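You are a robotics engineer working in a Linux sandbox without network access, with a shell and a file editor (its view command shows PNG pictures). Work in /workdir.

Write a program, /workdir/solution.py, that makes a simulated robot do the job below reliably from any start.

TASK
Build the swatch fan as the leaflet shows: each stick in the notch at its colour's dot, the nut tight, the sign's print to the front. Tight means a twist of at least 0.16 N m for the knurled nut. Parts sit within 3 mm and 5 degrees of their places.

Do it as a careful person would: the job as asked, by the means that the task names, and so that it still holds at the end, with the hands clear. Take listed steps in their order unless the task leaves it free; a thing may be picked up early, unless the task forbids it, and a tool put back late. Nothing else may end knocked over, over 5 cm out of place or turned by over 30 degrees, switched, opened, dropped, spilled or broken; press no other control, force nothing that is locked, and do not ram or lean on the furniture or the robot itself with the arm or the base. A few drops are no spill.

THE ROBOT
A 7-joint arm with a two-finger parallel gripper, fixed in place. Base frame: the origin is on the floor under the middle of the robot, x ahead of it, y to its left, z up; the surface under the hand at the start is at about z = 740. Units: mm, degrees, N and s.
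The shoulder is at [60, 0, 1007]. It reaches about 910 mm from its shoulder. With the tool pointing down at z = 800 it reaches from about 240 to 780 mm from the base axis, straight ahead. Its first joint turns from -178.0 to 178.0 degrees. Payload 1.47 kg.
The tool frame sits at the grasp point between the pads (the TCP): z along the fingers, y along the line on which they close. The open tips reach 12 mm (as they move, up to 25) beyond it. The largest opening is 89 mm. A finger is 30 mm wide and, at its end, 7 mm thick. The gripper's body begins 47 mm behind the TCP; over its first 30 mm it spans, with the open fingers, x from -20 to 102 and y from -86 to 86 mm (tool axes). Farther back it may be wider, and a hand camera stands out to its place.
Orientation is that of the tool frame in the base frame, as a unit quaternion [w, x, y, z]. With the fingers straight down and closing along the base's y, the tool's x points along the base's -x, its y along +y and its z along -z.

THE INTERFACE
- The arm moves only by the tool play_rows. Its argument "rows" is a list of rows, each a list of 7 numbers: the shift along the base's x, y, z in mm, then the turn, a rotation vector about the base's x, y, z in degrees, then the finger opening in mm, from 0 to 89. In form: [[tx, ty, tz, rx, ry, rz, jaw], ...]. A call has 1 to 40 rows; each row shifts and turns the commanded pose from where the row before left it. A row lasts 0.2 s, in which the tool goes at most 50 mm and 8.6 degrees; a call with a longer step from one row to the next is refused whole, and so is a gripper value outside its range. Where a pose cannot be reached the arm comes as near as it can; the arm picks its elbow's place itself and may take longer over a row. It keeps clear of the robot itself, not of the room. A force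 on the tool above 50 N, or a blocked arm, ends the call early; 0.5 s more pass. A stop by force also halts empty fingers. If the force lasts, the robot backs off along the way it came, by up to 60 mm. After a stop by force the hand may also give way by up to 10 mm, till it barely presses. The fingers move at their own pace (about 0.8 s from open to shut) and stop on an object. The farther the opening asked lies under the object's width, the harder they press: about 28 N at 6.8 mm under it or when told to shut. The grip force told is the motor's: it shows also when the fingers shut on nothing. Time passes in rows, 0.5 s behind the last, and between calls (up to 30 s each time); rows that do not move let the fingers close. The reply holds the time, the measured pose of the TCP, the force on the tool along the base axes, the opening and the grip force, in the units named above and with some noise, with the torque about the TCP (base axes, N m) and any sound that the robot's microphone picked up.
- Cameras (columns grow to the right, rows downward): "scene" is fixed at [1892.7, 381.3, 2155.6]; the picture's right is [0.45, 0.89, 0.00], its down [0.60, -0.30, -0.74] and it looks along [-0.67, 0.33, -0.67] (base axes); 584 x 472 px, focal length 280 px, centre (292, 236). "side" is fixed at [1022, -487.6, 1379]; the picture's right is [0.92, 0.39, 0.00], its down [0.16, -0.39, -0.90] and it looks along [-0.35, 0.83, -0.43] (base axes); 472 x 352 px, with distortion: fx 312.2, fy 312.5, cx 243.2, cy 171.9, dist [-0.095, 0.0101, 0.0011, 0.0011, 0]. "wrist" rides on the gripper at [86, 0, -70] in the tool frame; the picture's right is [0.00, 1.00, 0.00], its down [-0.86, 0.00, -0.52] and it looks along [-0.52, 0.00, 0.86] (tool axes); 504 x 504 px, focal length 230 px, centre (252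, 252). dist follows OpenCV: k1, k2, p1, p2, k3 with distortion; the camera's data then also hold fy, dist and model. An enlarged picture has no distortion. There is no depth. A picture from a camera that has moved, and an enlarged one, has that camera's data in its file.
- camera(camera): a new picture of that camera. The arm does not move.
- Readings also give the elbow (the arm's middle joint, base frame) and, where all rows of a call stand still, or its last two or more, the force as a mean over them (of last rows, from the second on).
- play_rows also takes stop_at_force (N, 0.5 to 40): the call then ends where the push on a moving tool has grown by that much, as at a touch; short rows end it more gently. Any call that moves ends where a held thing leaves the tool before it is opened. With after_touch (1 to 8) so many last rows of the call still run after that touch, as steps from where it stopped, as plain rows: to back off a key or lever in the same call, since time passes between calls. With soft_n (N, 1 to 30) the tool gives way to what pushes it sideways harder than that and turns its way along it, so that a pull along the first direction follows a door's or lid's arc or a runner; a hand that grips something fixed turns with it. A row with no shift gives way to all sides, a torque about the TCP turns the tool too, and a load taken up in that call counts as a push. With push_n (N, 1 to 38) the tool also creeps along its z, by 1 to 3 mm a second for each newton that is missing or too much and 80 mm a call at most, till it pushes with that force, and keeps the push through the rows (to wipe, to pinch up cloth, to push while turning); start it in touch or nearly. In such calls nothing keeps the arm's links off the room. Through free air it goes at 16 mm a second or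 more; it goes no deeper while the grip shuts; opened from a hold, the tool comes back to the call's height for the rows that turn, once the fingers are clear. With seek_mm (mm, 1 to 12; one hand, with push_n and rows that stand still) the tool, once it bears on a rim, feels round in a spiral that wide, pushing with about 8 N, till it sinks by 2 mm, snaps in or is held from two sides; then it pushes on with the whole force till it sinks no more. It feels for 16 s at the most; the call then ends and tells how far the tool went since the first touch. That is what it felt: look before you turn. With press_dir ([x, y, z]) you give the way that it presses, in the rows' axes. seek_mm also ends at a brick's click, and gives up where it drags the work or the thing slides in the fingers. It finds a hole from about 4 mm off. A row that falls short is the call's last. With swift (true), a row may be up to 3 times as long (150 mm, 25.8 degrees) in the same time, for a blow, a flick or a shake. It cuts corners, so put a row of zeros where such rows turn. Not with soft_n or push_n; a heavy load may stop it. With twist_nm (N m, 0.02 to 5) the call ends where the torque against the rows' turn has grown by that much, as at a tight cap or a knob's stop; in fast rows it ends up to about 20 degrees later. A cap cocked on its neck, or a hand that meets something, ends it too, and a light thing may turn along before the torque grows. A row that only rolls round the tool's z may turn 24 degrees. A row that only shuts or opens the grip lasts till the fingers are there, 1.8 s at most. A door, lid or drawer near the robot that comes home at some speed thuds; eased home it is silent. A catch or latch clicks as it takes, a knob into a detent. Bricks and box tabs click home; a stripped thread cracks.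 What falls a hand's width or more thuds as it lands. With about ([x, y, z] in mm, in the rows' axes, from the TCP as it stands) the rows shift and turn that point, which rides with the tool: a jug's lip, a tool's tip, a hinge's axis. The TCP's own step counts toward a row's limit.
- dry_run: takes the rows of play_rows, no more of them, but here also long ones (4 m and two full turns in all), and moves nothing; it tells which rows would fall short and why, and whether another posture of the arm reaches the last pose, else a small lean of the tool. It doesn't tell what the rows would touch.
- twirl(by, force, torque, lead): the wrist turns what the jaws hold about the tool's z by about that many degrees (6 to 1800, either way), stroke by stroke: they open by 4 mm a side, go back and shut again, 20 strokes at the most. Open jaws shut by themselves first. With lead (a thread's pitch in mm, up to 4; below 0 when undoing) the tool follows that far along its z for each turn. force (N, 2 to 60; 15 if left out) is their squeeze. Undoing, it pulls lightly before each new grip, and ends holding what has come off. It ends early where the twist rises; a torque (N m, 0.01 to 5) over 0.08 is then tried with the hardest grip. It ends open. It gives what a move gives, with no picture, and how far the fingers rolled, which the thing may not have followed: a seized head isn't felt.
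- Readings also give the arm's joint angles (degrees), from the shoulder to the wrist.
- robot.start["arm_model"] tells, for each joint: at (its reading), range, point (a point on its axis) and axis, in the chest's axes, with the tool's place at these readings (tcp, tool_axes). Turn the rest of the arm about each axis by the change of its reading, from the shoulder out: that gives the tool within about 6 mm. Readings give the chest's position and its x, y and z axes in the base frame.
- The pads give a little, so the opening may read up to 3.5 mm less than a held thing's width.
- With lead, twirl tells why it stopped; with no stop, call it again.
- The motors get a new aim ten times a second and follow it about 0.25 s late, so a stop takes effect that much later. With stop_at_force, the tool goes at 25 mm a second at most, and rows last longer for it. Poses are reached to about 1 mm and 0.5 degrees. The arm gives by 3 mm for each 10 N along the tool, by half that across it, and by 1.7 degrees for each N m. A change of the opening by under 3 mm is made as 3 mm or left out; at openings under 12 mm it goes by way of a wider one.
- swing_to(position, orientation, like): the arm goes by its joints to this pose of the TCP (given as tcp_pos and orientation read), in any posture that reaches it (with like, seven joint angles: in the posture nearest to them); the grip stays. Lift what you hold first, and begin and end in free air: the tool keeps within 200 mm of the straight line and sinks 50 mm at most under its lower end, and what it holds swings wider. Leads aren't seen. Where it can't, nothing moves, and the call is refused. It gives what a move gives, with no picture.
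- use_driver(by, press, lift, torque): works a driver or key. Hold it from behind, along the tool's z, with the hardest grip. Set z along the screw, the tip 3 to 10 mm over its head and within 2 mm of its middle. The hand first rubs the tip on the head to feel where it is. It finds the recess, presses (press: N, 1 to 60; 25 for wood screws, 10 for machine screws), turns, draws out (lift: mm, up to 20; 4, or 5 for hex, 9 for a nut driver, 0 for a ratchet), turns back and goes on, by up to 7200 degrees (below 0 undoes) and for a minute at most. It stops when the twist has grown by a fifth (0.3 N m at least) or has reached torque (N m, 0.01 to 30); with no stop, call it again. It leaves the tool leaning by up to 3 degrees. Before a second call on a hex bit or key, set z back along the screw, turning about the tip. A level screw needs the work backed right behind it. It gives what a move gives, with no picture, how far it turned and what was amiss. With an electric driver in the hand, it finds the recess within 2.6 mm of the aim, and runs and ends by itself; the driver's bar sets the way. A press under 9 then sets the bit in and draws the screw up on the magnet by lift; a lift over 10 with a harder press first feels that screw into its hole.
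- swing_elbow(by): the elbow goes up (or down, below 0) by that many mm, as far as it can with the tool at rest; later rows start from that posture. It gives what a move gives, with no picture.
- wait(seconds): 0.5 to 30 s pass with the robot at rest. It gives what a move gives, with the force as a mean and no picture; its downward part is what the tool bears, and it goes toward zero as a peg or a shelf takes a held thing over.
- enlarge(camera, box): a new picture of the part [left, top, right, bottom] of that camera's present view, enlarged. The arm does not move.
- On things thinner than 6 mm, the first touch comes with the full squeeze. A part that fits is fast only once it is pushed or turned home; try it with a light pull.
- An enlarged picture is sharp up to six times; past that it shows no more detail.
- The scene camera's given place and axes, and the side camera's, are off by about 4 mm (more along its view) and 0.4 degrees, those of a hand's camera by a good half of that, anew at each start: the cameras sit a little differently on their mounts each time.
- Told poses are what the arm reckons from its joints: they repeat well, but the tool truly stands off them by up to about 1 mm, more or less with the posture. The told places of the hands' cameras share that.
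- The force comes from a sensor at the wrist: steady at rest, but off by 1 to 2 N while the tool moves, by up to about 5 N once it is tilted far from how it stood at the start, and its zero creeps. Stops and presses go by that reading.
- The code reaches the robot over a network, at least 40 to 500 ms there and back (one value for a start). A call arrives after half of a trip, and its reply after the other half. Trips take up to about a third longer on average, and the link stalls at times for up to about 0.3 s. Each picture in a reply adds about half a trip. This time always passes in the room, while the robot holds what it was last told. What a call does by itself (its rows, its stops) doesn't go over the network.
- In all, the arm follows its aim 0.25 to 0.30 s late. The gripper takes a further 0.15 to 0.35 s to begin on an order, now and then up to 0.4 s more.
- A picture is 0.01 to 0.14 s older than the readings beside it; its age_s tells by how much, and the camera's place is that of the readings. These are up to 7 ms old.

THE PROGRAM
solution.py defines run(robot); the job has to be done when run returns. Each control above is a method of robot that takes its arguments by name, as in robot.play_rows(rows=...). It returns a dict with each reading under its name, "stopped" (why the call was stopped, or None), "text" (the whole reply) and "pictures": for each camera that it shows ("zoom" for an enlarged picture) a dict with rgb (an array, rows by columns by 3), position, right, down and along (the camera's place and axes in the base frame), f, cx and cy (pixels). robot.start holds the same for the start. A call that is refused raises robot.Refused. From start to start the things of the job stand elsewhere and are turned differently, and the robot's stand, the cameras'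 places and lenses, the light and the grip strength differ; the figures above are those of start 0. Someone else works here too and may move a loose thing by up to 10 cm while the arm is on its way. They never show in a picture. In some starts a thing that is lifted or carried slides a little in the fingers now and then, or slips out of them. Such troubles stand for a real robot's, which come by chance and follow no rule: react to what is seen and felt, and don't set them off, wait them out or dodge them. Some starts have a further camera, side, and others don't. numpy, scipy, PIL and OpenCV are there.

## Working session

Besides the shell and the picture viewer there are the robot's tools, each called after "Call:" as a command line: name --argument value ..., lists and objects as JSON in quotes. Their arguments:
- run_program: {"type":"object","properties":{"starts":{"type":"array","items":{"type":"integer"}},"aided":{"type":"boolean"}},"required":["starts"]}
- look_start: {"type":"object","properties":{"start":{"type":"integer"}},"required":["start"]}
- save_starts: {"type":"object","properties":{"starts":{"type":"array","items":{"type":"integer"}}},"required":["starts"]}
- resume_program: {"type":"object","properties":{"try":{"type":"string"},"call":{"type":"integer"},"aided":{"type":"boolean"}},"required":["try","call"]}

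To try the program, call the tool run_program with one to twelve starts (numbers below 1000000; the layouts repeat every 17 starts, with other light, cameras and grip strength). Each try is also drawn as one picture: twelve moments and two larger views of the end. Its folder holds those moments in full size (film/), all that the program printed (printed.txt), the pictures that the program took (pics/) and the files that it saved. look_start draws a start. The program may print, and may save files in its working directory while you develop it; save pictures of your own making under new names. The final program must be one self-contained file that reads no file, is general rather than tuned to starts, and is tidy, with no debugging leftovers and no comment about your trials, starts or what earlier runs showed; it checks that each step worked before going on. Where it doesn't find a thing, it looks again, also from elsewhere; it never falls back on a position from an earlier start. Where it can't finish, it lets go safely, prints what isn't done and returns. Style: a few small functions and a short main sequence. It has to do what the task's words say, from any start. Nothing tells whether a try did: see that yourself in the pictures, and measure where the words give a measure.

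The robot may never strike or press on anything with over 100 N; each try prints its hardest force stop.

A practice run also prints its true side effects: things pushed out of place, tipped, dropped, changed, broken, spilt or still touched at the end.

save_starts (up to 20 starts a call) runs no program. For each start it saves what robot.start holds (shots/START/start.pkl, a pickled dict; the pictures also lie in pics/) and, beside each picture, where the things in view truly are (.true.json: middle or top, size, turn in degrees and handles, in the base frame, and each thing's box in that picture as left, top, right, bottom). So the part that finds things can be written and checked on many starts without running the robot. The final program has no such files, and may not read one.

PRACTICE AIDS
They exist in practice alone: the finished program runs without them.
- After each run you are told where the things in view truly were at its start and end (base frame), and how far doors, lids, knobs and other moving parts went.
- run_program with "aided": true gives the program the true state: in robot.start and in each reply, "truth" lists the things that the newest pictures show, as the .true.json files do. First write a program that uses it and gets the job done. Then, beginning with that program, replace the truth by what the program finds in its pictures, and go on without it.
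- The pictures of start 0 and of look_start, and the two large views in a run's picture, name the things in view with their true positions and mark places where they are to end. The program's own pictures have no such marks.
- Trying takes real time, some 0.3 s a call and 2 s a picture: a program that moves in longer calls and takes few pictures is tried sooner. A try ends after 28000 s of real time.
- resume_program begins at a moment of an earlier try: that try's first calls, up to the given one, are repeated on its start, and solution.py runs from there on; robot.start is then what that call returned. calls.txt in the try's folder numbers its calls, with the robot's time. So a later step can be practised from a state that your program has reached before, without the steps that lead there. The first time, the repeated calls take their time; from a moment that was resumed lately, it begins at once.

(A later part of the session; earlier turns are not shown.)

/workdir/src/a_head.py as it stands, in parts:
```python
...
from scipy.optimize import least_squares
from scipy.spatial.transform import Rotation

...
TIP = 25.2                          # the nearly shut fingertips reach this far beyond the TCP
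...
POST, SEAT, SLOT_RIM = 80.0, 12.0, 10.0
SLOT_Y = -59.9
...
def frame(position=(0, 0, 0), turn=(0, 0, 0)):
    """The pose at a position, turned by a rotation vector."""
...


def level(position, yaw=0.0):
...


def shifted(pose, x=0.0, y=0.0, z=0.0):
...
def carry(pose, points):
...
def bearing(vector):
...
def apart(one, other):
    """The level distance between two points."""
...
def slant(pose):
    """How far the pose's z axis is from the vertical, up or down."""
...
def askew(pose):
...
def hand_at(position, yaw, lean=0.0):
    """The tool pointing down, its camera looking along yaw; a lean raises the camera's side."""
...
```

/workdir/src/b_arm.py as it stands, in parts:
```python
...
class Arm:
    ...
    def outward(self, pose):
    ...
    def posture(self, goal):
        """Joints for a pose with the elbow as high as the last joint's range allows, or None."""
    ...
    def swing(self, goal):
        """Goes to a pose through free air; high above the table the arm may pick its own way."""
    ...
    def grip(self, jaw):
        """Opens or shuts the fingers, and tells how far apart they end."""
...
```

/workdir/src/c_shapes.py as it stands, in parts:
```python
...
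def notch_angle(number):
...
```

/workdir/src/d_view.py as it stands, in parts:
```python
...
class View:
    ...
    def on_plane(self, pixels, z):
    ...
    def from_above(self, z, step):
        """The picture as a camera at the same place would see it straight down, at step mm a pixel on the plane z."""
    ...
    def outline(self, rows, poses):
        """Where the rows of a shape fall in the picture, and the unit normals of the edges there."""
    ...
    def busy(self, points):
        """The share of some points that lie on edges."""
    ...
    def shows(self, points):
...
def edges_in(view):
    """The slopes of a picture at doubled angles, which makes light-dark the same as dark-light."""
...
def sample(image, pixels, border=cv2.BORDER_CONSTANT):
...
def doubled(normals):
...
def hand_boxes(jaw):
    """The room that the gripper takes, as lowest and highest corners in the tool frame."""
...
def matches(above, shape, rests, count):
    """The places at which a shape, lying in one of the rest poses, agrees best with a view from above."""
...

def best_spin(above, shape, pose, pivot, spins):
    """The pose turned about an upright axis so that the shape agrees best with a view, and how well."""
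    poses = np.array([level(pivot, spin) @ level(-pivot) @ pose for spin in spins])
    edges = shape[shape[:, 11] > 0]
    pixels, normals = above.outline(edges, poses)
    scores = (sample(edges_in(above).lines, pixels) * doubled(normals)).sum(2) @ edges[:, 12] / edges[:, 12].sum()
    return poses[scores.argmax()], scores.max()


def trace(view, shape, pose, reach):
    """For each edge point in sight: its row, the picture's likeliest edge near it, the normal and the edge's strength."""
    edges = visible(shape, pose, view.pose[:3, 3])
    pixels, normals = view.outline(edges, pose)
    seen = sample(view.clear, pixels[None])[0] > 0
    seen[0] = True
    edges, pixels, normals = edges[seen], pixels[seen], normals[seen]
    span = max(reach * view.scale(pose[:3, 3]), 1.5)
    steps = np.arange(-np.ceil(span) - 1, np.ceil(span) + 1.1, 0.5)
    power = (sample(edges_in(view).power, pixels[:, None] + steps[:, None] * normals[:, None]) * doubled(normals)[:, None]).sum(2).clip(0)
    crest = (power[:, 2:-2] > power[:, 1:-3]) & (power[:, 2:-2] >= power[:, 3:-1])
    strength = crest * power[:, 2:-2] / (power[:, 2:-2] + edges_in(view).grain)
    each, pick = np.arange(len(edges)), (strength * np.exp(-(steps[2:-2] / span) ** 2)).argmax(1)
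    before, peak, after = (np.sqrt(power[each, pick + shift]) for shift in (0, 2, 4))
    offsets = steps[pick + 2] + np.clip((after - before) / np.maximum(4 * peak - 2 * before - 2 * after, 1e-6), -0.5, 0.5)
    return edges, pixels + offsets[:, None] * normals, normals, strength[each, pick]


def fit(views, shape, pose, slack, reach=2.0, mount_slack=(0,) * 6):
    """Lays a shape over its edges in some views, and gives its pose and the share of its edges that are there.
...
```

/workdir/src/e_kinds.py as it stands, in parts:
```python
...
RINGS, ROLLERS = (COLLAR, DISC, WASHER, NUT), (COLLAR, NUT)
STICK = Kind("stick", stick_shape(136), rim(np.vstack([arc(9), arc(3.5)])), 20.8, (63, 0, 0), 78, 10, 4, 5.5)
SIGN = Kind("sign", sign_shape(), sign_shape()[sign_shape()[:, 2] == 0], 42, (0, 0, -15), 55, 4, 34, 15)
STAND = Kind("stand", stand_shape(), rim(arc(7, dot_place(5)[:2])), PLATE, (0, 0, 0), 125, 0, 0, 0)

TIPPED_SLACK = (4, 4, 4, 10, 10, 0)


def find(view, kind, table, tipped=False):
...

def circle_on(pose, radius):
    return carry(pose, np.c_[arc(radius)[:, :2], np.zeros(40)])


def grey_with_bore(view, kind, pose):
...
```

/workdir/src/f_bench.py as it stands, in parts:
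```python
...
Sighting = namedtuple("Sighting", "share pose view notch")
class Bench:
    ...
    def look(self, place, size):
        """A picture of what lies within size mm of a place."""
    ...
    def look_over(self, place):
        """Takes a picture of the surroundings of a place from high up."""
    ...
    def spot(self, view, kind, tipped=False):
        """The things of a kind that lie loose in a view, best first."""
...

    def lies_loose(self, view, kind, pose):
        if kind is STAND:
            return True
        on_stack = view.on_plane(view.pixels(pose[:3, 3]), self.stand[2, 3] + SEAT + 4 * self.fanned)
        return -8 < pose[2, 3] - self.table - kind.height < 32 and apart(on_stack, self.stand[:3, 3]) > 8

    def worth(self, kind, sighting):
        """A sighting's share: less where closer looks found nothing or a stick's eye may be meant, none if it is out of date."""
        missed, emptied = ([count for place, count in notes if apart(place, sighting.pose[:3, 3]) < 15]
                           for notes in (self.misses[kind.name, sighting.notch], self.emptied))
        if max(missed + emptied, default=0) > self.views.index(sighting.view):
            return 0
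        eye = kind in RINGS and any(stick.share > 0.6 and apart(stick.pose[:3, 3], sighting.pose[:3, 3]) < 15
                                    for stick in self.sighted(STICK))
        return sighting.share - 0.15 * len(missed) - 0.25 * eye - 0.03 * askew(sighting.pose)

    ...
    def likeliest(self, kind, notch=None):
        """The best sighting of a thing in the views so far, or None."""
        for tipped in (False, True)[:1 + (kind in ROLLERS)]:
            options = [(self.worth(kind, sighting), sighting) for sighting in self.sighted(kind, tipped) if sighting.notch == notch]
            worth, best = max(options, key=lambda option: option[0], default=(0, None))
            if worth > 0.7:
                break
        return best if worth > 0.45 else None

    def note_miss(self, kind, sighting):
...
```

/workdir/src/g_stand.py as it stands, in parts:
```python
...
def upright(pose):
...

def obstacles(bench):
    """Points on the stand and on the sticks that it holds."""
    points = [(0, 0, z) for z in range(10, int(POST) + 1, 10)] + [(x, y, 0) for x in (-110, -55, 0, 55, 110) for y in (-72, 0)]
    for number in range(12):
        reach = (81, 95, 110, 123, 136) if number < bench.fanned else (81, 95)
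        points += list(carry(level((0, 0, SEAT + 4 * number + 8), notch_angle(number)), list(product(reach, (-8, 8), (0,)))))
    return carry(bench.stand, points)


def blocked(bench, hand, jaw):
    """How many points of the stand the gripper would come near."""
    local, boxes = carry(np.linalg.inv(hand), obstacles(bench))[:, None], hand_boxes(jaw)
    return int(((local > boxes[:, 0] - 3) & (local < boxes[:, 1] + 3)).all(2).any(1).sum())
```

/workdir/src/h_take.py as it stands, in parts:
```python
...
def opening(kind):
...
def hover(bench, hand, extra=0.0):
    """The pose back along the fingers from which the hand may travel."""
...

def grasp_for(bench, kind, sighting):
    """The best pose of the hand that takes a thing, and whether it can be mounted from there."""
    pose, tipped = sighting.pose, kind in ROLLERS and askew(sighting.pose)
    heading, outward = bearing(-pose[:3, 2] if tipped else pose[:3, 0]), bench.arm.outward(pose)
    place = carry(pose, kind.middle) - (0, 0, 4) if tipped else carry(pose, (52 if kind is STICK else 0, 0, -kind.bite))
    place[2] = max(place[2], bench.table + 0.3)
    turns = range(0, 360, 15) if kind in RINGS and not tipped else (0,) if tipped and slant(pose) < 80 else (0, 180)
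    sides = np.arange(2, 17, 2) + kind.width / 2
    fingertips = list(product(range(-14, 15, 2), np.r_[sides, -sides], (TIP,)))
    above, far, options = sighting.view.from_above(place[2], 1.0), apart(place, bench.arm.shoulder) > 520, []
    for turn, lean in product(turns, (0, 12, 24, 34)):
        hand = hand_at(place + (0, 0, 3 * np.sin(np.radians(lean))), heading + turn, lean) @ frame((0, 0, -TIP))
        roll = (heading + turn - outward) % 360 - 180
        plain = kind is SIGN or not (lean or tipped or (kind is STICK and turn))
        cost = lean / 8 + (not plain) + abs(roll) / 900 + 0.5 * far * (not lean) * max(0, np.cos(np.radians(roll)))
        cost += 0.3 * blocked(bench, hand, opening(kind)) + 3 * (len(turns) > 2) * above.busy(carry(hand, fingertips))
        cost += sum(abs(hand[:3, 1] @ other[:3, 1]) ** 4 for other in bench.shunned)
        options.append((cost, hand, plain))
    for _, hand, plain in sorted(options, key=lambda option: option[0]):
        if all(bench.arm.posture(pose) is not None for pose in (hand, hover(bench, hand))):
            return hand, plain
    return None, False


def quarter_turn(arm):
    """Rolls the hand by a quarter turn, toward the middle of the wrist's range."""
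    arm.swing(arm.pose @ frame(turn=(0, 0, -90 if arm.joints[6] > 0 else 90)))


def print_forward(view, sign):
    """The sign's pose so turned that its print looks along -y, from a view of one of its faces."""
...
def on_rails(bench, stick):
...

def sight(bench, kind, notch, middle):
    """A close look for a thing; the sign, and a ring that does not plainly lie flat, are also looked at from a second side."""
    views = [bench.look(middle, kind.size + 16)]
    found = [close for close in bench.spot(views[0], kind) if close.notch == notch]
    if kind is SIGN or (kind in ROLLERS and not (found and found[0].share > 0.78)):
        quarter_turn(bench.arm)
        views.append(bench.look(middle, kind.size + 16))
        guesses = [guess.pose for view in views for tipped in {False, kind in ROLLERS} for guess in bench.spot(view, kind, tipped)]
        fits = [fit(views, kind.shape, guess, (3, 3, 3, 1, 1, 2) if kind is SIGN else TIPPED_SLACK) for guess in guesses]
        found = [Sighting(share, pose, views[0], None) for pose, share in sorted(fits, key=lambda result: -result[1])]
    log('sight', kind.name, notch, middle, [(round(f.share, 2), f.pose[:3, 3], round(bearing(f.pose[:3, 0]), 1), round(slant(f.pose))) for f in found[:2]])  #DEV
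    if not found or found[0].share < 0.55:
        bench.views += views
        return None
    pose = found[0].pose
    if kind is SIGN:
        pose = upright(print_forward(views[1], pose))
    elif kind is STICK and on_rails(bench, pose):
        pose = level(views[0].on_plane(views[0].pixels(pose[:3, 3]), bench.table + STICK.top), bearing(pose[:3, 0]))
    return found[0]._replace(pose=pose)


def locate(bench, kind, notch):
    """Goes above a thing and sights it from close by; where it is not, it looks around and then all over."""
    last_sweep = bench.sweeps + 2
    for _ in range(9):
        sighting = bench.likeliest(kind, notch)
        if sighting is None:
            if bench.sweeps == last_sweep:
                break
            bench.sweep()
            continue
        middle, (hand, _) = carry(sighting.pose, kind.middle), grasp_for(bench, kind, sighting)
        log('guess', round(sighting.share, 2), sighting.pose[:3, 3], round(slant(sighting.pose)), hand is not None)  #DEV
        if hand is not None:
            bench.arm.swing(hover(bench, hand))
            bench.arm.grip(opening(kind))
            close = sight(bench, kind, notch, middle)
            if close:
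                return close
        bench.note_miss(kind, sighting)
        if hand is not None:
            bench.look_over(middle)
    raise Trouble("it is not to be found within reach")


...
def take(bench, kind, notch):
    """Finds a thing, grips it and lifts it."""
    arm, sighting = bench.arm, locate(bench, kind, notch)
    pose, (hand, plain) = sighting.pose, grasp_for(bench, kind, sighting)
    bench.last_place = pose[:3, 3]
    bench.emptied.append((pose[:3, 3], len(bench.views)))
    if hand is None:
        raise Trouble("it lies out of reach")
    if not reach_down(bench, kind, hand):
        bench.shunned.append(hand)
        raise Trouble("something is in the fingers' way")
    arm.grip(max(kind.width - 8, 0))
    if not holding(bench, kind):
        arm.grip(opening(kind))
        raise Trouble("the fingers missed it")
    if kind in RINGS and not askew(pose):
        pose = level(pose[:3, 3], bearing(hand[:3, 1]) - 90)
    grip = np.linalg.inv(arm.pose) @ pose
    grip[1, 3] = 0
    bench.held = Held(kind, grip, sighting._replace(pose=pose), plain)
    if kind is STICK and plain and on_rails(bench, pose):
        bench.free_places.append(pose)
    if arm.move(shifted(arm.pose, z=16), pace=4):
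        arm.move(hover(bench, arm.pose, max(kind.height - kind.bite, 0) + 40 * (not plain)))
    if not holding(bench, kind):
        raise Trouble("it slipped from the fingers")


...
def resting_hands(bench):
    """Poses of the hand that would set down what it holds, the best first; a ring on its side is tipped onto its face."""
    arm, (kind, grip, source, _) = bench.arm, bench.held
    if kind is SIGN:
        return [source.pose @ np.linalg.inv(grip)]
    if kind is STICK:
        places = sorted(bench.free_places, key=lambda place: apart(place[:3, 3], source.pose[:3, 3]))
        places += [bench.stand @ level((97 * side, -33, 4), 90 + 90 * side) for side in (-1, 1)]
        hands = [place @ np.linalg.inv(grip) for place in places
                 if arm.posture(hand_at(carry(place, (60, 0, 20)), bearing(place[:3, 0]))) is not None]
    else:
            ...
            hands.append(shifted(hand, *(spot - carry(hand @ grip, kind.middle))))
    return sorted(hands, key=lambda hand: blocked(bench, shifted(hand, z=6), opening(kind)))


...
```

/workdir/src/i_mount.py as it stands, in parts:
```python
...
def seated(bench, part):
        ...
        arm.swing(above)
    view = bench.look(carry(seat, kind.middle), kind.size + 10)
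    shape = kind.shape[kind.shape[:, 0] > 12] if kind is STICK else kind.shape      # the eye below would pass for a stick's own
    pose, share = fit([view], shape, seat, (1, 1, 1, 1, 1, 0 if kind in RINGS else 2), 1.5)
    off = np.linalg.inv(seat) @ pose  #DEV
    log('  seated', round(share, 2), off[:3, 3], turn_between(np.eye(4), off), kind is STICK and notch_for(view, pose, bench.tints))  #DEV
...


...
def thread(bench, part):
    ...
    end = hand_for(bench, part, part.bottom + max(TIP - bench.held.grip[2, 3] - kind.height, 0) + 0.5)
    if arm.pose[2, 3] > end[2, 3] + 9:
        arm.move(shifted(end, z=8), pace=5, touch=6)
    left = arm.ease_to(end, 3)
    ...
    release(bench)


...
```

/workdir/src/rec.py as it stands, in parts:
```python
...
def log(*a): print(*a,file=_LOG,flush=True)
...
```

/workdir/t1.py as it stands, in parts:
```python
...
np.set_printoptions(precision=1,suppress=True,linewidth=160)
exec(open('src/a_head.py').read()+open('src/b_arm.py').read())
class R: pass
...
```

View /workdir/v/a.png

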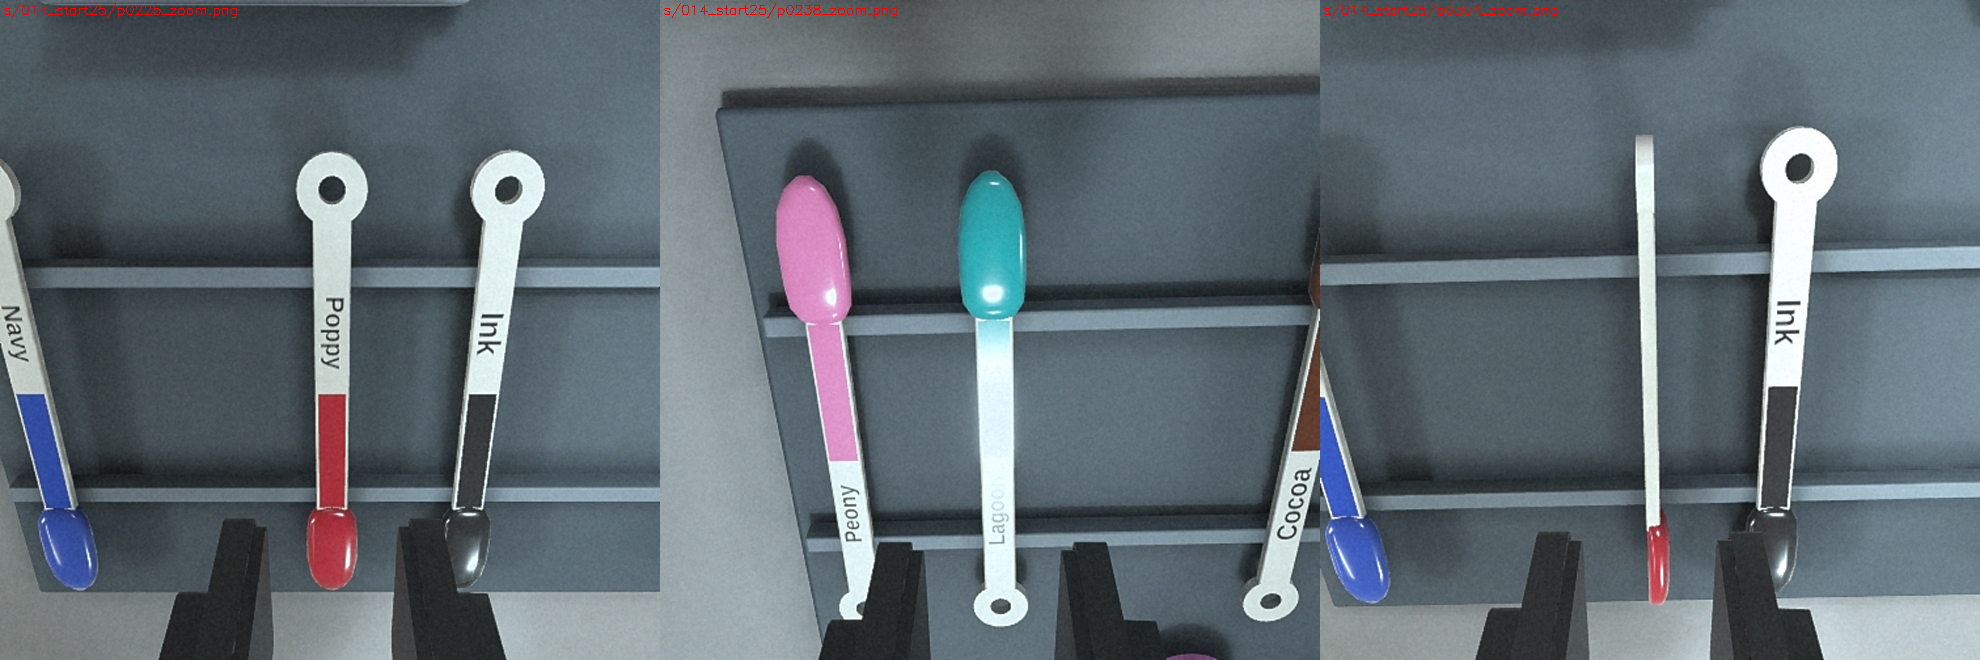

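```bash
cd /workdir && cat > sub.py <<'E'
def sub(f,a,b):
    s=open('/workdir/src/'+f).read(); assert s.count(a)==1,(f,a,s.count(a)); open('/workdir/src/'+f,'w').write(s.replace(a,b))
def block(f,start,end,new):
    s=open('/workdir/src/'+f).read(); a=s.index(start); b=s.index(end,a+1) if end else len(s); open('/workdir/src/'+f,'w').write(s[:a]+new+s[b:])
E
python - <<'E'
from sub import *
sub('a_head.py','from scipy.spatial.transform','from scipy.spatial.distance import cdist\nfrom scipy.spatial.transform')
block('d_view.py','def best_spin','def trace','''def best_turn(above, shape, pose, pivot, spins, pitches=(0,)):
    """The pose spun about the vertical and pitched about its y so that the shape agrees best with a view, and how well."""
    pitched = [level(-pivot) @ pose @ frame(turn=(0, pitch, 0)) for pitch in pitches]
    poses = (np.array([level(pivot, spin) for spin in spins])[:, None] @ pitched).reshape(-1, 4, 4)
    edges = shape[shape[:, 11] > 0]
    pixels, normals = above.outline(edges, poses)
    scores = (sample(edges_in(above).lines, pixels) * doubled(normals)).sum(2) @ edges[:, 12] / edges[:, 12].sum()
    return poses[scores.argmax()], scores.max()


''')
block('e_kinds.py','\n\nTIPPED_SLACK','def circle_on','''

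def slack_of(kind, strewn):
    """How far a first guess at a thing's pose may be off: its shifts and turns."""
    tilt = 10 if strewn and kind is not SIGN else 1
    return 4, 4, 2 if kind is SIGN else 4 if strewn else 10, tilt, tilt, 0 if kind in RINGS else 4


def guesses(view, kind, z, strewn):
    """Poses in which a thing with its top near the height z may be what a view shows."""
    above = view.from_above(z, 1.0)
    rests = [level((0, 0, z), yaw) for yaw in (np.arange(0, 180, 2.5) if kind is SIGN else (0,))]
    if strewn and kind in ROLLERS:
        rests += [level((0, 0, z), yaw) @ frame(turn=(0, tilt, 0)) for tilt in (25, 45, 67, 90) for yaw in range(0, 360, 20)]
    for place, pose in matches(above, kind.mark, rests, 25 if kind in (STICK, STAND) else 12):
        score = 1
        if kind not in RINGS:
            pose, score = best_turn(above, kind.shape, pose, place, np.arange(-2, 2.1, 0.5) if kind is SIGN else np.arange(360))
        if strewn and kind is STICK and score > 0.2:
            pose, score = best_turn(above, kind.shape, pose, place, np.arange(-15, 16), np.arange(-32, 33, 4))
        if score > 0.3:
            yield pose


def find(view, kind, table, strewn=False):
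    """What in a view may be a thing of that kind, as shares of edges and poses; a strewn one may lie askew and at any height."""
    tops = (kind.top,) if not strewn else (13, 45) if kind in ROLLERS else (5, 22, 40, 57, 72)
    slack = slack_of(kind, strewn)
    found = [fit([view], kind.shape, guess, slack) for top in tops for guess in guesses(view, kind, table + top, strewn)]
    if kind is STAND and found:             # one dot passes for the next, and the height is only roughly known
        best = max(found, key=lambda result: result[1])[0]
        sight = view.pose[:3, 3] - best[:3, 3]
        found += [fit([view], kind.shape, shifted(best, *(sight * rise / sight[2])) @ level((0, 0, 0), notch_angle(0) - notch_angle(dots)), slack)
                  for dots in range(-2, 3) for rise in (-7, -3.5, 0, 3.5, 7)]
    if kind in RINGS:
        found = [(pose, share * grey_with_bore(view, kind, pose) if askew(pose) and kind in ROLLERS
                  else share - 0.5 * view.busy(circle_on(pose, kind.width / 4 + 1.7))) for pose, share in found]
    return [(share, pose) for pose, share in found]


''')
s=open('src/f_bench.py').read().replace('tipped','strewn'); open('src/f_bench.py','w').write(s)
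block('f_bench.py','    def lies_loose','    def worth','''    def lies_loose(self, view, kind, pose):
        """Whether a thing at that pose lies on the table or the stand, and is not one that is already built in."""
        if kind is STAND:
            return True
        post, local = self.stand[:3, 3], np.linalg.inv(self.stand) @ pose
        threaded = apart(view.on_plane(view.pixels(pose[:3, 3]), post[2] + SEAT + 4 * self.fanned), post) < 8
        notched = any(abs(bearing(local[:3, 0]) - notch_angle(number)) < 5 for number in range(self.fanned))
        highest = 85 if apart(pose[:3, 3], post) < 220 else 32
        return (-8 < pose[2, 3] - self.table - kind.height < highest and np.linalg.norm(pose[:2, 3]) > 240
                and not (threaded and (notched or kind is not STICK)))

''')
sub('f_bench.py','''        for strewn in (False, True)[:1 + (kind in ROLLERS)]:''','''        for strewn in (False,) if kind in (STAND, SIGN) else (False, True):''')
sub('f_bench.py','if worth > 0.7:','if worth > (0.7 if kind in ROLLERS else 0.58):')
block('g_stand.py','def obstacles',None,'''def obstacles(bench):
    """Points on the stand: its post, plate, slot and notches, and the sticks that it holds."""
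    points = [(0, 0, z) for z in range(10, int(POST) + 1, 10)] + [(x, y, -3) for x in (-110, -55, 0, 55, 110) for y in (-72, 0)]
    points += [(x, SLOT_Y + y, SLOT_RIM - 3) for x in range(-50, 51, 10) for y in (-7, 7)]
    for number in range(12):
        seat = level((0, 0, SEAT + 4 * number), notch_angle(number))
        points += list(carry(seat, list(product((81, 95), (-8, 8), (6,)))))
        if number < bench.fanned:
            points += list(carry(seat, list(product(range(-8, 137, 12), (-5, 5), (0,)))))
    return carry(bench.stand, points)


def blocked(points, hand, jaw):
    """How many of some points the gripper would come near."""
    local, boxes = carry(np.linalg.inv(hand), points)[:, None], hand_boxes(jaw)
    return int(((local > boxes[:, 0] - 2) & (local < boxes[:, 1] + 2)).all(2).any(1).sum())


''')
block('h_take.py','def grasp_for','def quarter_turn','''def grasps(kind, pose):
    """The ways to take a thing: the hand's pose, its lean, what speaks against it, and whether the thing can be mounted so."""
    tipped = kind in RINGS and askew(pose)
    heading = bearing(-pose[:3, 2] if tipped else pose[:3, 0])
    turns = range(0, 360, 15) if kind in RINGS and not tipped else (0,) if tipped and slant(pose) < 80 else (0, 180)
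    alongs = (52, 40, 64, 28, 76, 88) if kind is STICK else (0,)
    for (rank, along), turn, lean in product(enumerate(alongs), turns, (0, 12, 24, 34)):
        place = carry(pose, kind.middle) - (0, 0, 4) if tipped else carry(pose, (along, 0, 0)) - (0, 0, kind.bite)
        hand = hand_at(place + (0, 0, 3 * np.sin(np.radians(lean))), heading + turn, lean) @ frame((0, 0, -TIP))
        plain = kind is SIGN or not (lean or askew(pose) or (kind is STICK and (turn or rank > 1)))
        yield hand, lean, lean / 8 + rank / 3 + (not plain), plain


def grasp_for(bench, kind, sighting):
    """The best pose of the hand that takes a thing, and whether it can be mounted from there."""
    arm, pose, stand, options = bench.arm, sighting.pose, obstacles(bench), []
    above, far = sighting.view.from_above(carry(pose, kind.middle)[2], 1.0), apart(pose[:3, 3], arm.shoulder) > 520
    sides = np.arange(2, 17, 2) + kind.width / 2
    fingertips, corners = list(product(range(-14, 15, 2), np.r_[sides, -sides], (TIP,))), ((0, 15, TIP), (0, -15, TIP), (100, 0, -47))
    for hand, lean, cost, plain in grasps(kind, pose):
        roll, hits = (bearing(hand[:3, 1]) - 90 - arm.outward(pose)) % 360 - 180, blocked(stand, hand, opening(kind))
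        cost += abs(roll) / 900 + 0.5 * far * (not lean) * max(0, np.cos(np.radians(roll))) + 3 * (hits > 0) + hits / 10
        cost += sum((cdist(carry(hand, corners), carry(other, corners)) < 11).sum() for other in bench.shunned)
        if kind in RINGS or (kind is STICK and not on_rails(bench, pose)):
            cost += 3 * above.busy(carry(hand, fingertips))
        options.append((cost, hand, plain))
    for _, hand, plain in sorted(options, key=lambda option: option[0]):
        if all(arm.posture(goal) is not None for goal in (hand, hover(bench, hand))):
            return hand, plain
    return None, False


''')
block('h_take.py','def sight(','def locate','''def beyond_doubt(bench, kind, sighting):
    """Whether one view tells enough: the thing is plain to see, lies as it was laid out, and has given no trouble."""
    return (kind is not SIGN and bench.last_place is None and sighting.share > (0.78 if kind in ROLLERS else 0.7)
            and (kind is not STICK or on_rails(bench, sighting.pose)))


def sight(bench, kind, notch, middle):
    """A close look for a thing; where that leaves a doubt, it is also looked at from a second side."""
    views = [bench.look(middle, kind.size + 16)]
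    found = [close for close in bench.spot(views[0], kind) if close.notch == notch]
    if not (found and beyond_doubt(bench, kind, found[0])):
        quarter_turn(bench.arm)
        views.append(bench.look(middle, kind.size + 16))
        seen = [close for view in views for strewn in {False, kind is not SIGN} for close in bench.spot(view, kind, strewn)]
        fits = [fit(views, kind.shape, close.pose, slack_of(kind, True), reach) for close in seen if close.notch == notch for reach in (2, 5)]
        found = [Sighting(share, pose, views[0], notch) for pose, share in sorted(fits, key=lambda result: -result[1])]
    elif kind is STICK:
        eye = views[0].on_plane(views[0].pixels(found[0].pose[:3, 3]), bench.table + STICK.top)
        found = [found[0]._replace(pose=level(eye, bearing(found[0].pose[:3, 0])))]
    log('sight', kind.name, notch, middle, [(round(f.share, 2), f.pose[:3, 3], round(bearing(f.pose[:3, 0]), 1), round(slant(f.pose))) for f in found[:2]])  #DEV
    if not found or found[0].share < 0.55:
        bench.views += views
        return None
    return found[0]._replace(pose=upright(print_forward(views[1], found[0].pose))) if kind is SIGN else found[0]


''')
sub('h_take.py','''        if hand is not None:
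            bench.arm.swing(hover(bench, hand))
            bench.arm.grip(opening(kind))
            close = sight(bench, kind, notch, middle)
            if close:
                return close
        bench.note_miss(kind, sighting)
        if hand is not None:
            bench.look_over(middle)
''','''        if hand is None:
            bench.note_miss(kind, sighting)
            continue
        close = None
        try:
            bench.arm.swing(hover(bench, hand))
            bench.arm.grip(opening(kind))
            close = sight(bench, kind, notch, middle)
        finally:
            if not close:
                bench.note_miss(kind, sighting)
        if close:
            return close
        bench.look_over(middle)
''')
sub('h_take.py','blocked(bench, shifted(hand, z=6), opening(kind))','blocked(obstacles(bench), shifted(hand, z=6), opening(kind))')
sub('i_mount.py','''    shape = kind.shape[kind.shape[:, 0] > 12] if kind is STICK else kind.shape      # the eye below would pass for a stick's own
    pose, share = fit([view], shape, seat, (1, 1, 1, 1, 1, 0 if kind in RINGS else 2), 1.5)
''','''    shape = kind.shape[np.linalg.norm(kind.shape[:, :2], axis=1) > (12 if kind is STICK else 5)]    # the post hides a hole, and eyes look alike
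    fits = [fit([view], shape, seat @ frame((x, 0, 0)), (1, 1, 1, 1, 1, 0 if kind in RINGS else 2), 1.5) for x in (0, -0.8, 0.8)]
    pose, share = max(fits, key=lambda result: result[1])
''')
sub('i_mount.py','''+ 0.5)
    if arm.pose''','''+ 0.5)
    end[2, 3] = max(end[2, 3], bench.stand[2, 3] + POST - 47 + 2)          # the gripper's body stays over the post
    if arm.pose''')
E
sed -i 's/best_spin/best_turn/g' t24.py; python t24.py | cut -c1-200; grep -n "last_place" src/*.py | grep -v rec.py
```

```text
016_start36 29 [(np.float64(0.8), [504.0, 354.7, 749.2], np.float64(58.8)), (np.float64(0.79), [504.0, 354.8, 749.3], np.float64(58.8))] rank [18] 51 true fit 0.4 [509.71 356.79 757.75] 58.8 [np.float
016_start36 34 [(np.float64(0.49), [506.4, 354.5, 753.4], np.float64(58.8)), (np.float64(0.46), [509.0, 354.4, 757.6], np.float64(59.1))] rank [18] 50 true fit 0.39 [510.28 356.81 758.4 ] 58.7 [np.flo
016_start36 39 [(np.float64(0.78), [504.1, 354.3, 748.8], np.float64(58.8)), (np.float64(0.77), [504.2, 354.3, 748.8], np.float64(58.7))] rank [21] 51 true fit 0.4 [509.9  356.25 757.06] 58.8 [np.floa
016_start47 43 [(np.float64(0.8), [452.9, -135.5, 751.3], np.float64(-173.1)), (np.float64(0.79), [452.9, -135.5, 751.3], np.float64(-173.1))] rank [11] 55 true fit 0.8 [ 452.94 -135.55  751.36] -173.
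016_start47 45 [(np.float64(0.7), [457.9, -133.2, 750.9], np.float64(-173.1)), (np.float64(0.7), [457.9, -133.2, 750.9], np.float64(-173.1))] rank [12] 33 true fit 0.69 [ 457.73 -133.52  751.46] -173.
016_start47 47 [(np.float64(0.73), [453.5, -133.5, 751.1], np.float64(-173.1)), (np.float64(0.73), [453.5, -133.5, 751.1], np.float64(-173.1))] rank [11] 32 true fit 0.72 [ 453.54 -133.5   750.99] -17
016_start47 49 [(np.float64(0.8), [453.9, -137.2, 751.3], np.float64(-173.2)), (np.float64(0.8), [453.9, -137.2, 751.3], np.float64(-173.2))] rank [10] 30 true fit 0.8 [ 453.88 -137.2   751.32] -173.2
016_start47 51 [(np.float64(0.76), [457.8, -137.3, 751.0], np.float64(-173.2)), (np.float64(0.75), [457.7, -137.3, 751.0], np.float64(-173.2))] rank [] 22 true fit 0.73 [ 457.7  -137.32  750.99] -173.
src/f_bench.py:16:        self.held, self.last_place, self.shunned, self.free_places, self.fanned = None, None, [], [], 0
src/g_stand.py:42:    bench.last_place = bench.stand[:3, 3]
src/h_take.py:67:    return (kind is not SIGN and bench.last_place is None and sighting.share > (0.78 if kind in ROLLERS else 0.7)
src/h_take.py:137:    bench.last_place = pose[:3, 3]
src/h_take.py:165:    bench.last_place, bench.held = carry(arm.pose @ grip, kind.middle), None
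src/h_take.py:204:            bench.look_over(bench.last_place)
src/i_mount.py:119:    dropped_there = bench.last_place is not None and not bench.held and apart(bench.last_place, carry(seat_of(bench, part, 0), part.kind.middle)) < 20
src/j_run.py:7:        bench.last_place, bench.held = carry(arm.pose @ held.grip, held.kind.middle), None
src/j_run.py:11:    elif bench.last_place is not None and not bench.held:
src/j_run.py:12:        bench.look_over(bench.last_place)
src/j_run.py:17:    bench.last_place, bench.shunned = None, []
```

```bash
cd /workdir && ls && wc -l src/*.py && cat build.sh && cat src/a_head.py src/b_arm.py src/c_shapes.py
```

```text
__pycache__
build.sh
colours.pkl
devhead.py
dv.py
fix4.npy
ld.py
lg.sh
m1.py
m2.py
m3.py
mains
mont.py
mosaic.py
pics
runs
runsinfo.py
shots
solution.py
src
src_old1
src_old2
start0
stats.py
sub.py
summ.py
t1.py
t10.py
t11.py
t12.py
t13.py
t14.py
t15.py
t16.py
t17.py
t18.py
t19.py
t2.py
t20.py
t21.py
t22.py
t23.py
t24.py
t25.py
t26.py
t27.py
t28.py
t3.py
t4.py
t5.py
t6.py
t7.py
t8.py
t9.py
v
vis.py
   76 src/a_head.py
  126 src/b_arm.py
   81 src/c_shapes.py
  197 src/d_view.py
   96 src/e_kinds.py
  109 src/f_bench.py
   97 src/g_stand.py
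  242 src/h_take.py
  150 src/i_mount.py
   44 src/j_run.py
   55 src/rec.py
    9 src/z_main.py
 1282 total
#!/bin/sh
# usage: build.sh main.py  (dev build with the recorder) | build.sh final
cd /workdir
if [ "$1" = final ]; then cat src/[a-y]_*.py src/z_main.py | grep -v '#DEV' > solution.py
else cat src/[a-y]_*.py src/rec.py $1 > solution.py; fi
python3 -m py_compile solution.py && wc -l solution.py
"""Builds the swatch fan as its leaflet shows: collar, twelve sticks, cover disc, washer, nut, sign.

Things are found by laying models of their edges over the hand camera's pictures. Lengths are in mm,
angles in degrees, and poses are 4 x 4 matrices in the robot's base frame.
"""
from collections import defaultdict, namedtuple
from functools import lru_cache
from itertools import product

import cv2
import numpy as np
from scipy.ndimage import maximum_filter
from scipy.optimize import least_squares
from scipy.spatial.distance import cdist
from scipy.spatial.transform import Rotation

TABLE = 740.0                       # height of the table, till the camera has measured it
TIP = 25.2                          # the nearly shut fingertips reach this far beyond the TCP
PLATE = 14.0                        # the stand's plate above the table; the next heights count from the plate
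POST, SEAT, SLOT_RIM = 80.0, 12.0, 10.0
SLOT_Y = -59.9
COLOURS = "white beige yellow orange red pink purple blue teal green brown black".split()
TWIST = 0.25                        # N m on the nut; 0.16 counts as tight


class Trouble(Exception):
    """A step did not work; the message says how."""


# ------------------------------------------------------------------ poses

def frame(position=(0, 0, 0), turn=(0, 0, 0)):
    """The pose at a position, turned by a rotation vector."""
    pose = np.eye(4)
    pose[:3, :3] = cv2.Rodrigues(np.radians(np.array(turn, float)))[0]
    pose[:3, 3] = position
    return pose


def level(position, yaw=0.0):
    return frame(position, (0, 0, yaw))


def shifted(pose, x=0.0, y=0.0, z=0.0):
    return frame((x, y, z)) @ pose


def carry(pose, points):
    return np.asarray(points, float) @ pose[:3, :3].T + pose[:3, 3]


def turn_between(start, end):
    return Rotation.from_matrix(end[:3, :3] @ start[:3, :3].T).as_rotvec(degrees=True)


def bearing(vector):
    return np.degrees(np.arctan2(vector[1], vector[0]))


def apart(one, other):
    """The level distance between two points."""
    return np.linalg.norm(one[:2] - other[:2])


def slant(pose):
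    """How far the pose's z axis is from the vertical, up or down."""
    return np.degrees(np.arccos(min(1.0, abs(pose[2, 2]))))


def askew(pose):
    return slant(pose) > 7


def hand_at(position, yaw, lean=0.0):
    """The tool pointing down, its camera looking along yaw; a lean raises the camera's side."""
    return level(position, yaw) @ frame(turn=(0, 180 + lean, 0))


# ------------------------------------------------------------------ arm

class Arm:
    """Moves the tool: by rows close to things, by the joints from place to place."""

    def __init__(self, robot):
        self.robot, self.reading, self.jaw = robot, robot.start, 89.0
        model = robot.start["arm_model"]
        chest = frame(robot.start["chest position"])
        chest[:3, :3] = np.array(robot.start["chest axes"]).T
        self.zero, self.limits = np.array(model["at"]), np.array(model["range"])
        self.pivots, self.axes = carry(chest, model["point"]), np.array(model["axis"]) @ chest[:3, :3].T
        self.home = chest @ frame(model["tcp"])
        self.home[:3, :3] = Rotation.from_matrix(chest[:3, :3] @ np.array(model["tool_axes"]).T).as_matrix()
        self.shoulder = self.pivots[0]

    @property
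    def pose(self):
        pose = frame(self.reading["tcp_pos"])
        pose[:3, :3] = Rotation.from_quat(np.roll(self.reading["orientation"], -1)).as_matrix()
        return pose

    @property
    def joints(self):
        return np.array(self.reading["joint angles"])

    def outward(self, pose):
        return bearing(pose[:3, 3] - self.shoulder)

    def forward(self, joints):
        pose = self.home
        for pivot, axis, angle in zip(self.pivots[::-1], self.axes[::-1], (joints - self.zero)[::-1]):
            step = frame(turn=axis * angle)
            step[:3, 3] = pivot - step[:3, :3] @ pivot
            pose = step @ pose
        return pose

    def solve(self, goal, seed, pull, margin=8, yaw_weight=1.0):
        """Joints for a pose, each drawn toward the seed by its pull, and what is left of the error."""
        def error(joints):
            pose = self.forward(joints)
            turn = turn_between(goal, pose) if yaw_weight else 57 * (pose[:3, 2] - goal[:3, 2])
            return np.r_[pose[:3, 3] - goal[:3, 3], 4 * turn, np.multiply(pull, joints - seed)]
        low, high = self.limits[:, 0] + margin, self.limits[:, 1] - margin
        low[3] = max(low[3], 38)
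        fit = least_squares(error, np.clip(seed, low + 1, high - 1), bounds=(low, high), xtol=1e-5, max_nfev=60)
        return fit.x, np.linalg.norm(fit.fun[:6])

    def posture(self, goal):
        """Joints for a pose with the elbow as high as the last joint's range allows, or None."""
        outward = self.outward(goal)
        roll = (outward - bearing(goal[:3, 1]) + 90) % 360 - 180
        options = []
        for swivel in (0,) if abs(roll) < 150 else (0, 40, -40, 80, -80):
            last = np.clip(roll, -155, 155) if swivel == 0 else 155 * np.sign(swivel)
            seed = np.array([outward + swivel, 20, -swivel, 110, 0, 50, last])
            joints, miss = self.solve(goal, seed, (0, 0, 0.002, 0, 0.01, 0, 0), margin=(5, 5, 8, 5, 8, 5, 16))
            if miss < 0.5:
                options.append((abs(joints[4]) + 0.1 * abs(joints - self.joints).sum(), joints))
        return min(options, key=lambda option: option[0])[1] if options else None

    def waypoints(self, start, end, depth=4):
        """Postures between which the joints can run evenly with the tool near the straight line."""
        first, last = self.forward(start), self.forward(end)
        for share in (0.5, 0.25, 0.75):
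            pose, wanted = self.forward(start + share * (end - start)), first + share * (last - first)
            off = pose[:3, 3] - wanted[:3, 3]
            if depth and (np.linalg.norm(off) > 40 or off[2] < -5 or np.linalg.norm(pose[:3, 2] - wanted[:3, 2]) > 0.1):
                middle = self.solve((first + last) / 2, (start + end) / 2, 0.02, margin=2, yaw_weight=0)[0]
                return self.waypoints(start, middle, depth - 1) + self.waypoints(middle, end, depth - 1)
        return [end]

    def swing(self, goal):
        """Goes to a pose through free air; high above the table the arm may pick its own way."""
        end = self.posture(goal)
        if end is None:
            raise Trouble("it is out of reach")
        high = min(goal[2, 3], self.pose[2, 3]) > TABLE + 240
        for joints in [end] if high else self.waypoints(self.joints, end):
            pose = goal if joints is end else self.forward(joints)
            try:
                self.reading = self.robot.swing_to(
                    position=pose[:3, 3].tolist(), like=joints.tolist(),
                    orientation=np.roll(Rotation.from_matrix(pose[:3, :3]).as_quat(), 1).tolist())
            except self.robot.Refused:
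                self.move(pose)
            if self.reading["stopped"]:
                raise Trouble(self.reading["stopped"])
        if np.linalg.norm(self.pose[:3, 3] - goal[:3, 3]) > 5 or np.linalg.norm(turn_between(self.pose, goal)) > 3:
            raise Trouble("the arm did not get there")

    def move(self, goal, jaw=None, pace=30.0, touch=None):
        """Goes straight to a pose at pace mm a row; False if a touch of that many newtons ends the way."""
        self.jaw = self.jaw if jaw is None else float(jaw)
        shift, turn = goal[:3, 3] - self.pose[:3, 3], turn_between(self.pose, goal)
        count = int(np.clip(np.ceil(max(np.linalg.norm(shift) / pace, np.linalg.norm(turn) / 8)), 1, 40))
        rows = [[*(shift / count).tolist(), *(turn / count).tolist(), self.jaw]] * count
        self.reading = self.robot.play_rows(rows=rows, **({"stop_at_force": touch} if touch else {}))
        return not self.reading["stopped"]

    def ease_to(self, goal, tries=2):
        """Goes gently down to a pose, again where a touch ends the way, and tells by how much it stays above."""
        for _ in range(tries):
            if self.move(goal, pace=1.6, touch=3) or self.pose[2, 3] < goal[2, 3] + 1.2:
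                break
        return self.pose[2, 3] - goal[2, 3]

    def feel(self, pose, span):
        """Goes down to a light touch within span mm of a pose, and tells how far above the pose that is."""
        self.move(shifted(pose, z=span), pace=5, touch=3)
        for _ in range(3):
            if not self.move(shifted(pose, z=-span), pace=0.6, touch=2.5) and self.reading["force"][2] > 0.3:
                break
        return self.pose[2, 3] - pose[2, 3] + 0.4

    def rise(self, z, **options):
        if z > self.pose[2, 3] + 1:
            self.move(shifted(self.pose, z=z - self.pose[2, 3]), **options)

    def grip(self, jaw):
        """Opens or shuts the fingers, and tells how far apart they end."""
        self.jaw = float(jaw)
        self.reading = self.robot.play_rows(rows=[[0, 0, 0, 0, 0, 0, self.jaw]] * 2)
        return self.reading["grip_width"]
# ------------------------------------------------------------------ shapes
# A shape is a table of points on a thing's edges, in the thing's own frame. A row holds the point, the
# edge's direction, the normals of the two faces that meet there, and the point's weight. A point with
# twice the same normal lies on a round flank, and counts only where the sight grazes that.

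def arc(radius, centre=(0, 0), start=0, end=360, count=40):
    """Points of an outline, anticlockwise, with its direction; two radii give an ellipse."""
    angles = np.radians(start + (end - start) * (np.arange(count) + 0.5) / count)
    return np.c_[np.c_[np.cos(angles), np.sin(angles)] * radius + centre, np.c_[-np.sin(angles), np.cos(angles)] * radius]


def line(start, end, count):
    way = np.subtract(end, start)
    return np.c_[start + np.outer((np.arange(count) + 0.5) / count, way), np.tile(way, (count, 1))]


def oblong(length, width, y=0.0, corner=0.4):
    x, half = length / 2, width / 2
    return np.vstack([line((corner - x, y - half), (x - corner, y - half), 24), line((x, y - half + corner), (x, y + half - corner), 5),
                      line((x - corner, y + half), (corner - x, y + half), 24), line((-x, y + half - corner), (-x, y - half + corner), 5)])


def rim(outline, z=0.0, weight=1.0, lower=False, hole=False):
    """The upper or lower edge of an upright wall along an outline."""
    way = outline[:, 2:] / np.linalg.norm(outline[:, 2:], axis=1, keepdims=True)
    zero, outward = np.zeros(len(way)), way[:, ::-1] * ((-1, 1) if hole else (1, -1))
    return np.c_[outline[:, :2], zero + z, way, zero, outward, zero, zero, zero, zero + (-1 if lower else 1), zero + weight / len(way)]


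def wall(outline, height, weight=1.0, hole=False):
    return np.vstack([rim(outline, 0, weight, hole=hole), rim(outline, -height, weight / 2, True, hole)])


def ring_shape(radius, bore, height):
    flanks = np.vstack([rim(arc(radius, count=56), -height * share, height / 8) for share in (0.2, 0.4, 0.6, 0.8)])
    flanks[:, 3:6], flanks[:, 9:12] = (0, 0, 1), flanks[:, 6:9]
    return np.vstack([wall(arc(radius, count=56), height), wall(arc(bore, count=32), height, hole=True), flanks])


def stick_shape(length):
    """A stick from its eye up to that length; x runs from the hole toward the tip."""
    sides = np.vstack([line((9, -5), (min(length, 98), -5), 24), line((min(length, 98), 5), (9, 5), 24)])
    parts = [wall(arc(9, start=38, end=322, count=48), 4), wall(arc(3.5, count=32), 4, hole=True), wall(sides, 4, length / 70)]
    tip = np.vstack([line((109, -8.6), (122, -8.6), 8), arc((13, 8.3), (124.5, 0), -90, 90, 24), line((122, 8.6), (109, 8.6), 8)])
    return np.vstack(parts + [rim(tip, -1)] * (length > 100))


def sign_shape():
    heights = np.linspace(-2, -22, 8)
    corners = [[45 * x, 2 * y, z, 0, 0, 1, x, 0, 0, 0, y, 0, 0.025] for x in (-1, 1) for y in (-1, 1) for z in heights]
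    ends = np.vstack([line((45, -1.5), (45, 1.5), 5), line((-45, 1.5), (-45, -1.5), 5)])
    return np.vstack([wall(oblong(90, 4), 34), wall(ends, 34, 0.4), corners])


def notch_angle(number):
    return 170 - number * 160 / 11


def dot_place(number):
    return carry(level((0, 0, 0), notch_angle(number)), (69, 0, 0))


def stand_shape():
    """The plate with its dots and the sign's slot; the post is the origin, and y runs to the fan's middle."""
    dots = [rim(arc(radius, dot_place(number)[:2], count=14), weight=0.15) for number in range(12) for radius in (6.45, 7.2)]
    border = [line((-111.2, -5), (-111.2, -60), 12), line((-100, -73.3), (100, -73.3), 36), line((111.2, -60), (111.2, -5), 12)]
    return np.vstack(dots + [rim(np.vstack(border), weight=0.6), rim(oblong(91.5, 5.3, SLOT_Y), SLOT_RIM, hole=True)])


def visible(shape, pose, eye):
    """The rows of a shape that face a camera at eye, without a bore's far end where its wall hides that."""
    sight = carry(np.linalg.inv(pose), eye) - shape[:, :3]
    sight /= np.linalg.norm(sight, axis=1, keepdims=True)
    by_wall, by_face = (sight * shape[:, 6:9]).sum(1), (sight * shape[:, 9:12]).sum(1)
    radius = np.linalg.norm(shape[:, :2], axis=1)
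    bore = np.isclose((shape[:, :2] * shape[:, 6:8]).sum(1), -radius) & (by_face < 0)
    way_out = shape[:, :2] + sight[:, :2] * np.ptp(shape[:, 2]) / np.maximum(abs(sight[:, 2:]), 1e-6)
    facing = np.where(by_wall == by_face, abs(by_wall) < 0.05, np.maximum(by_wall, by_face) > 0.08)
    return shape[facing & ~(bore & (np.linalg.norm(way_out, axis=1) > radius - 0.2))]
```

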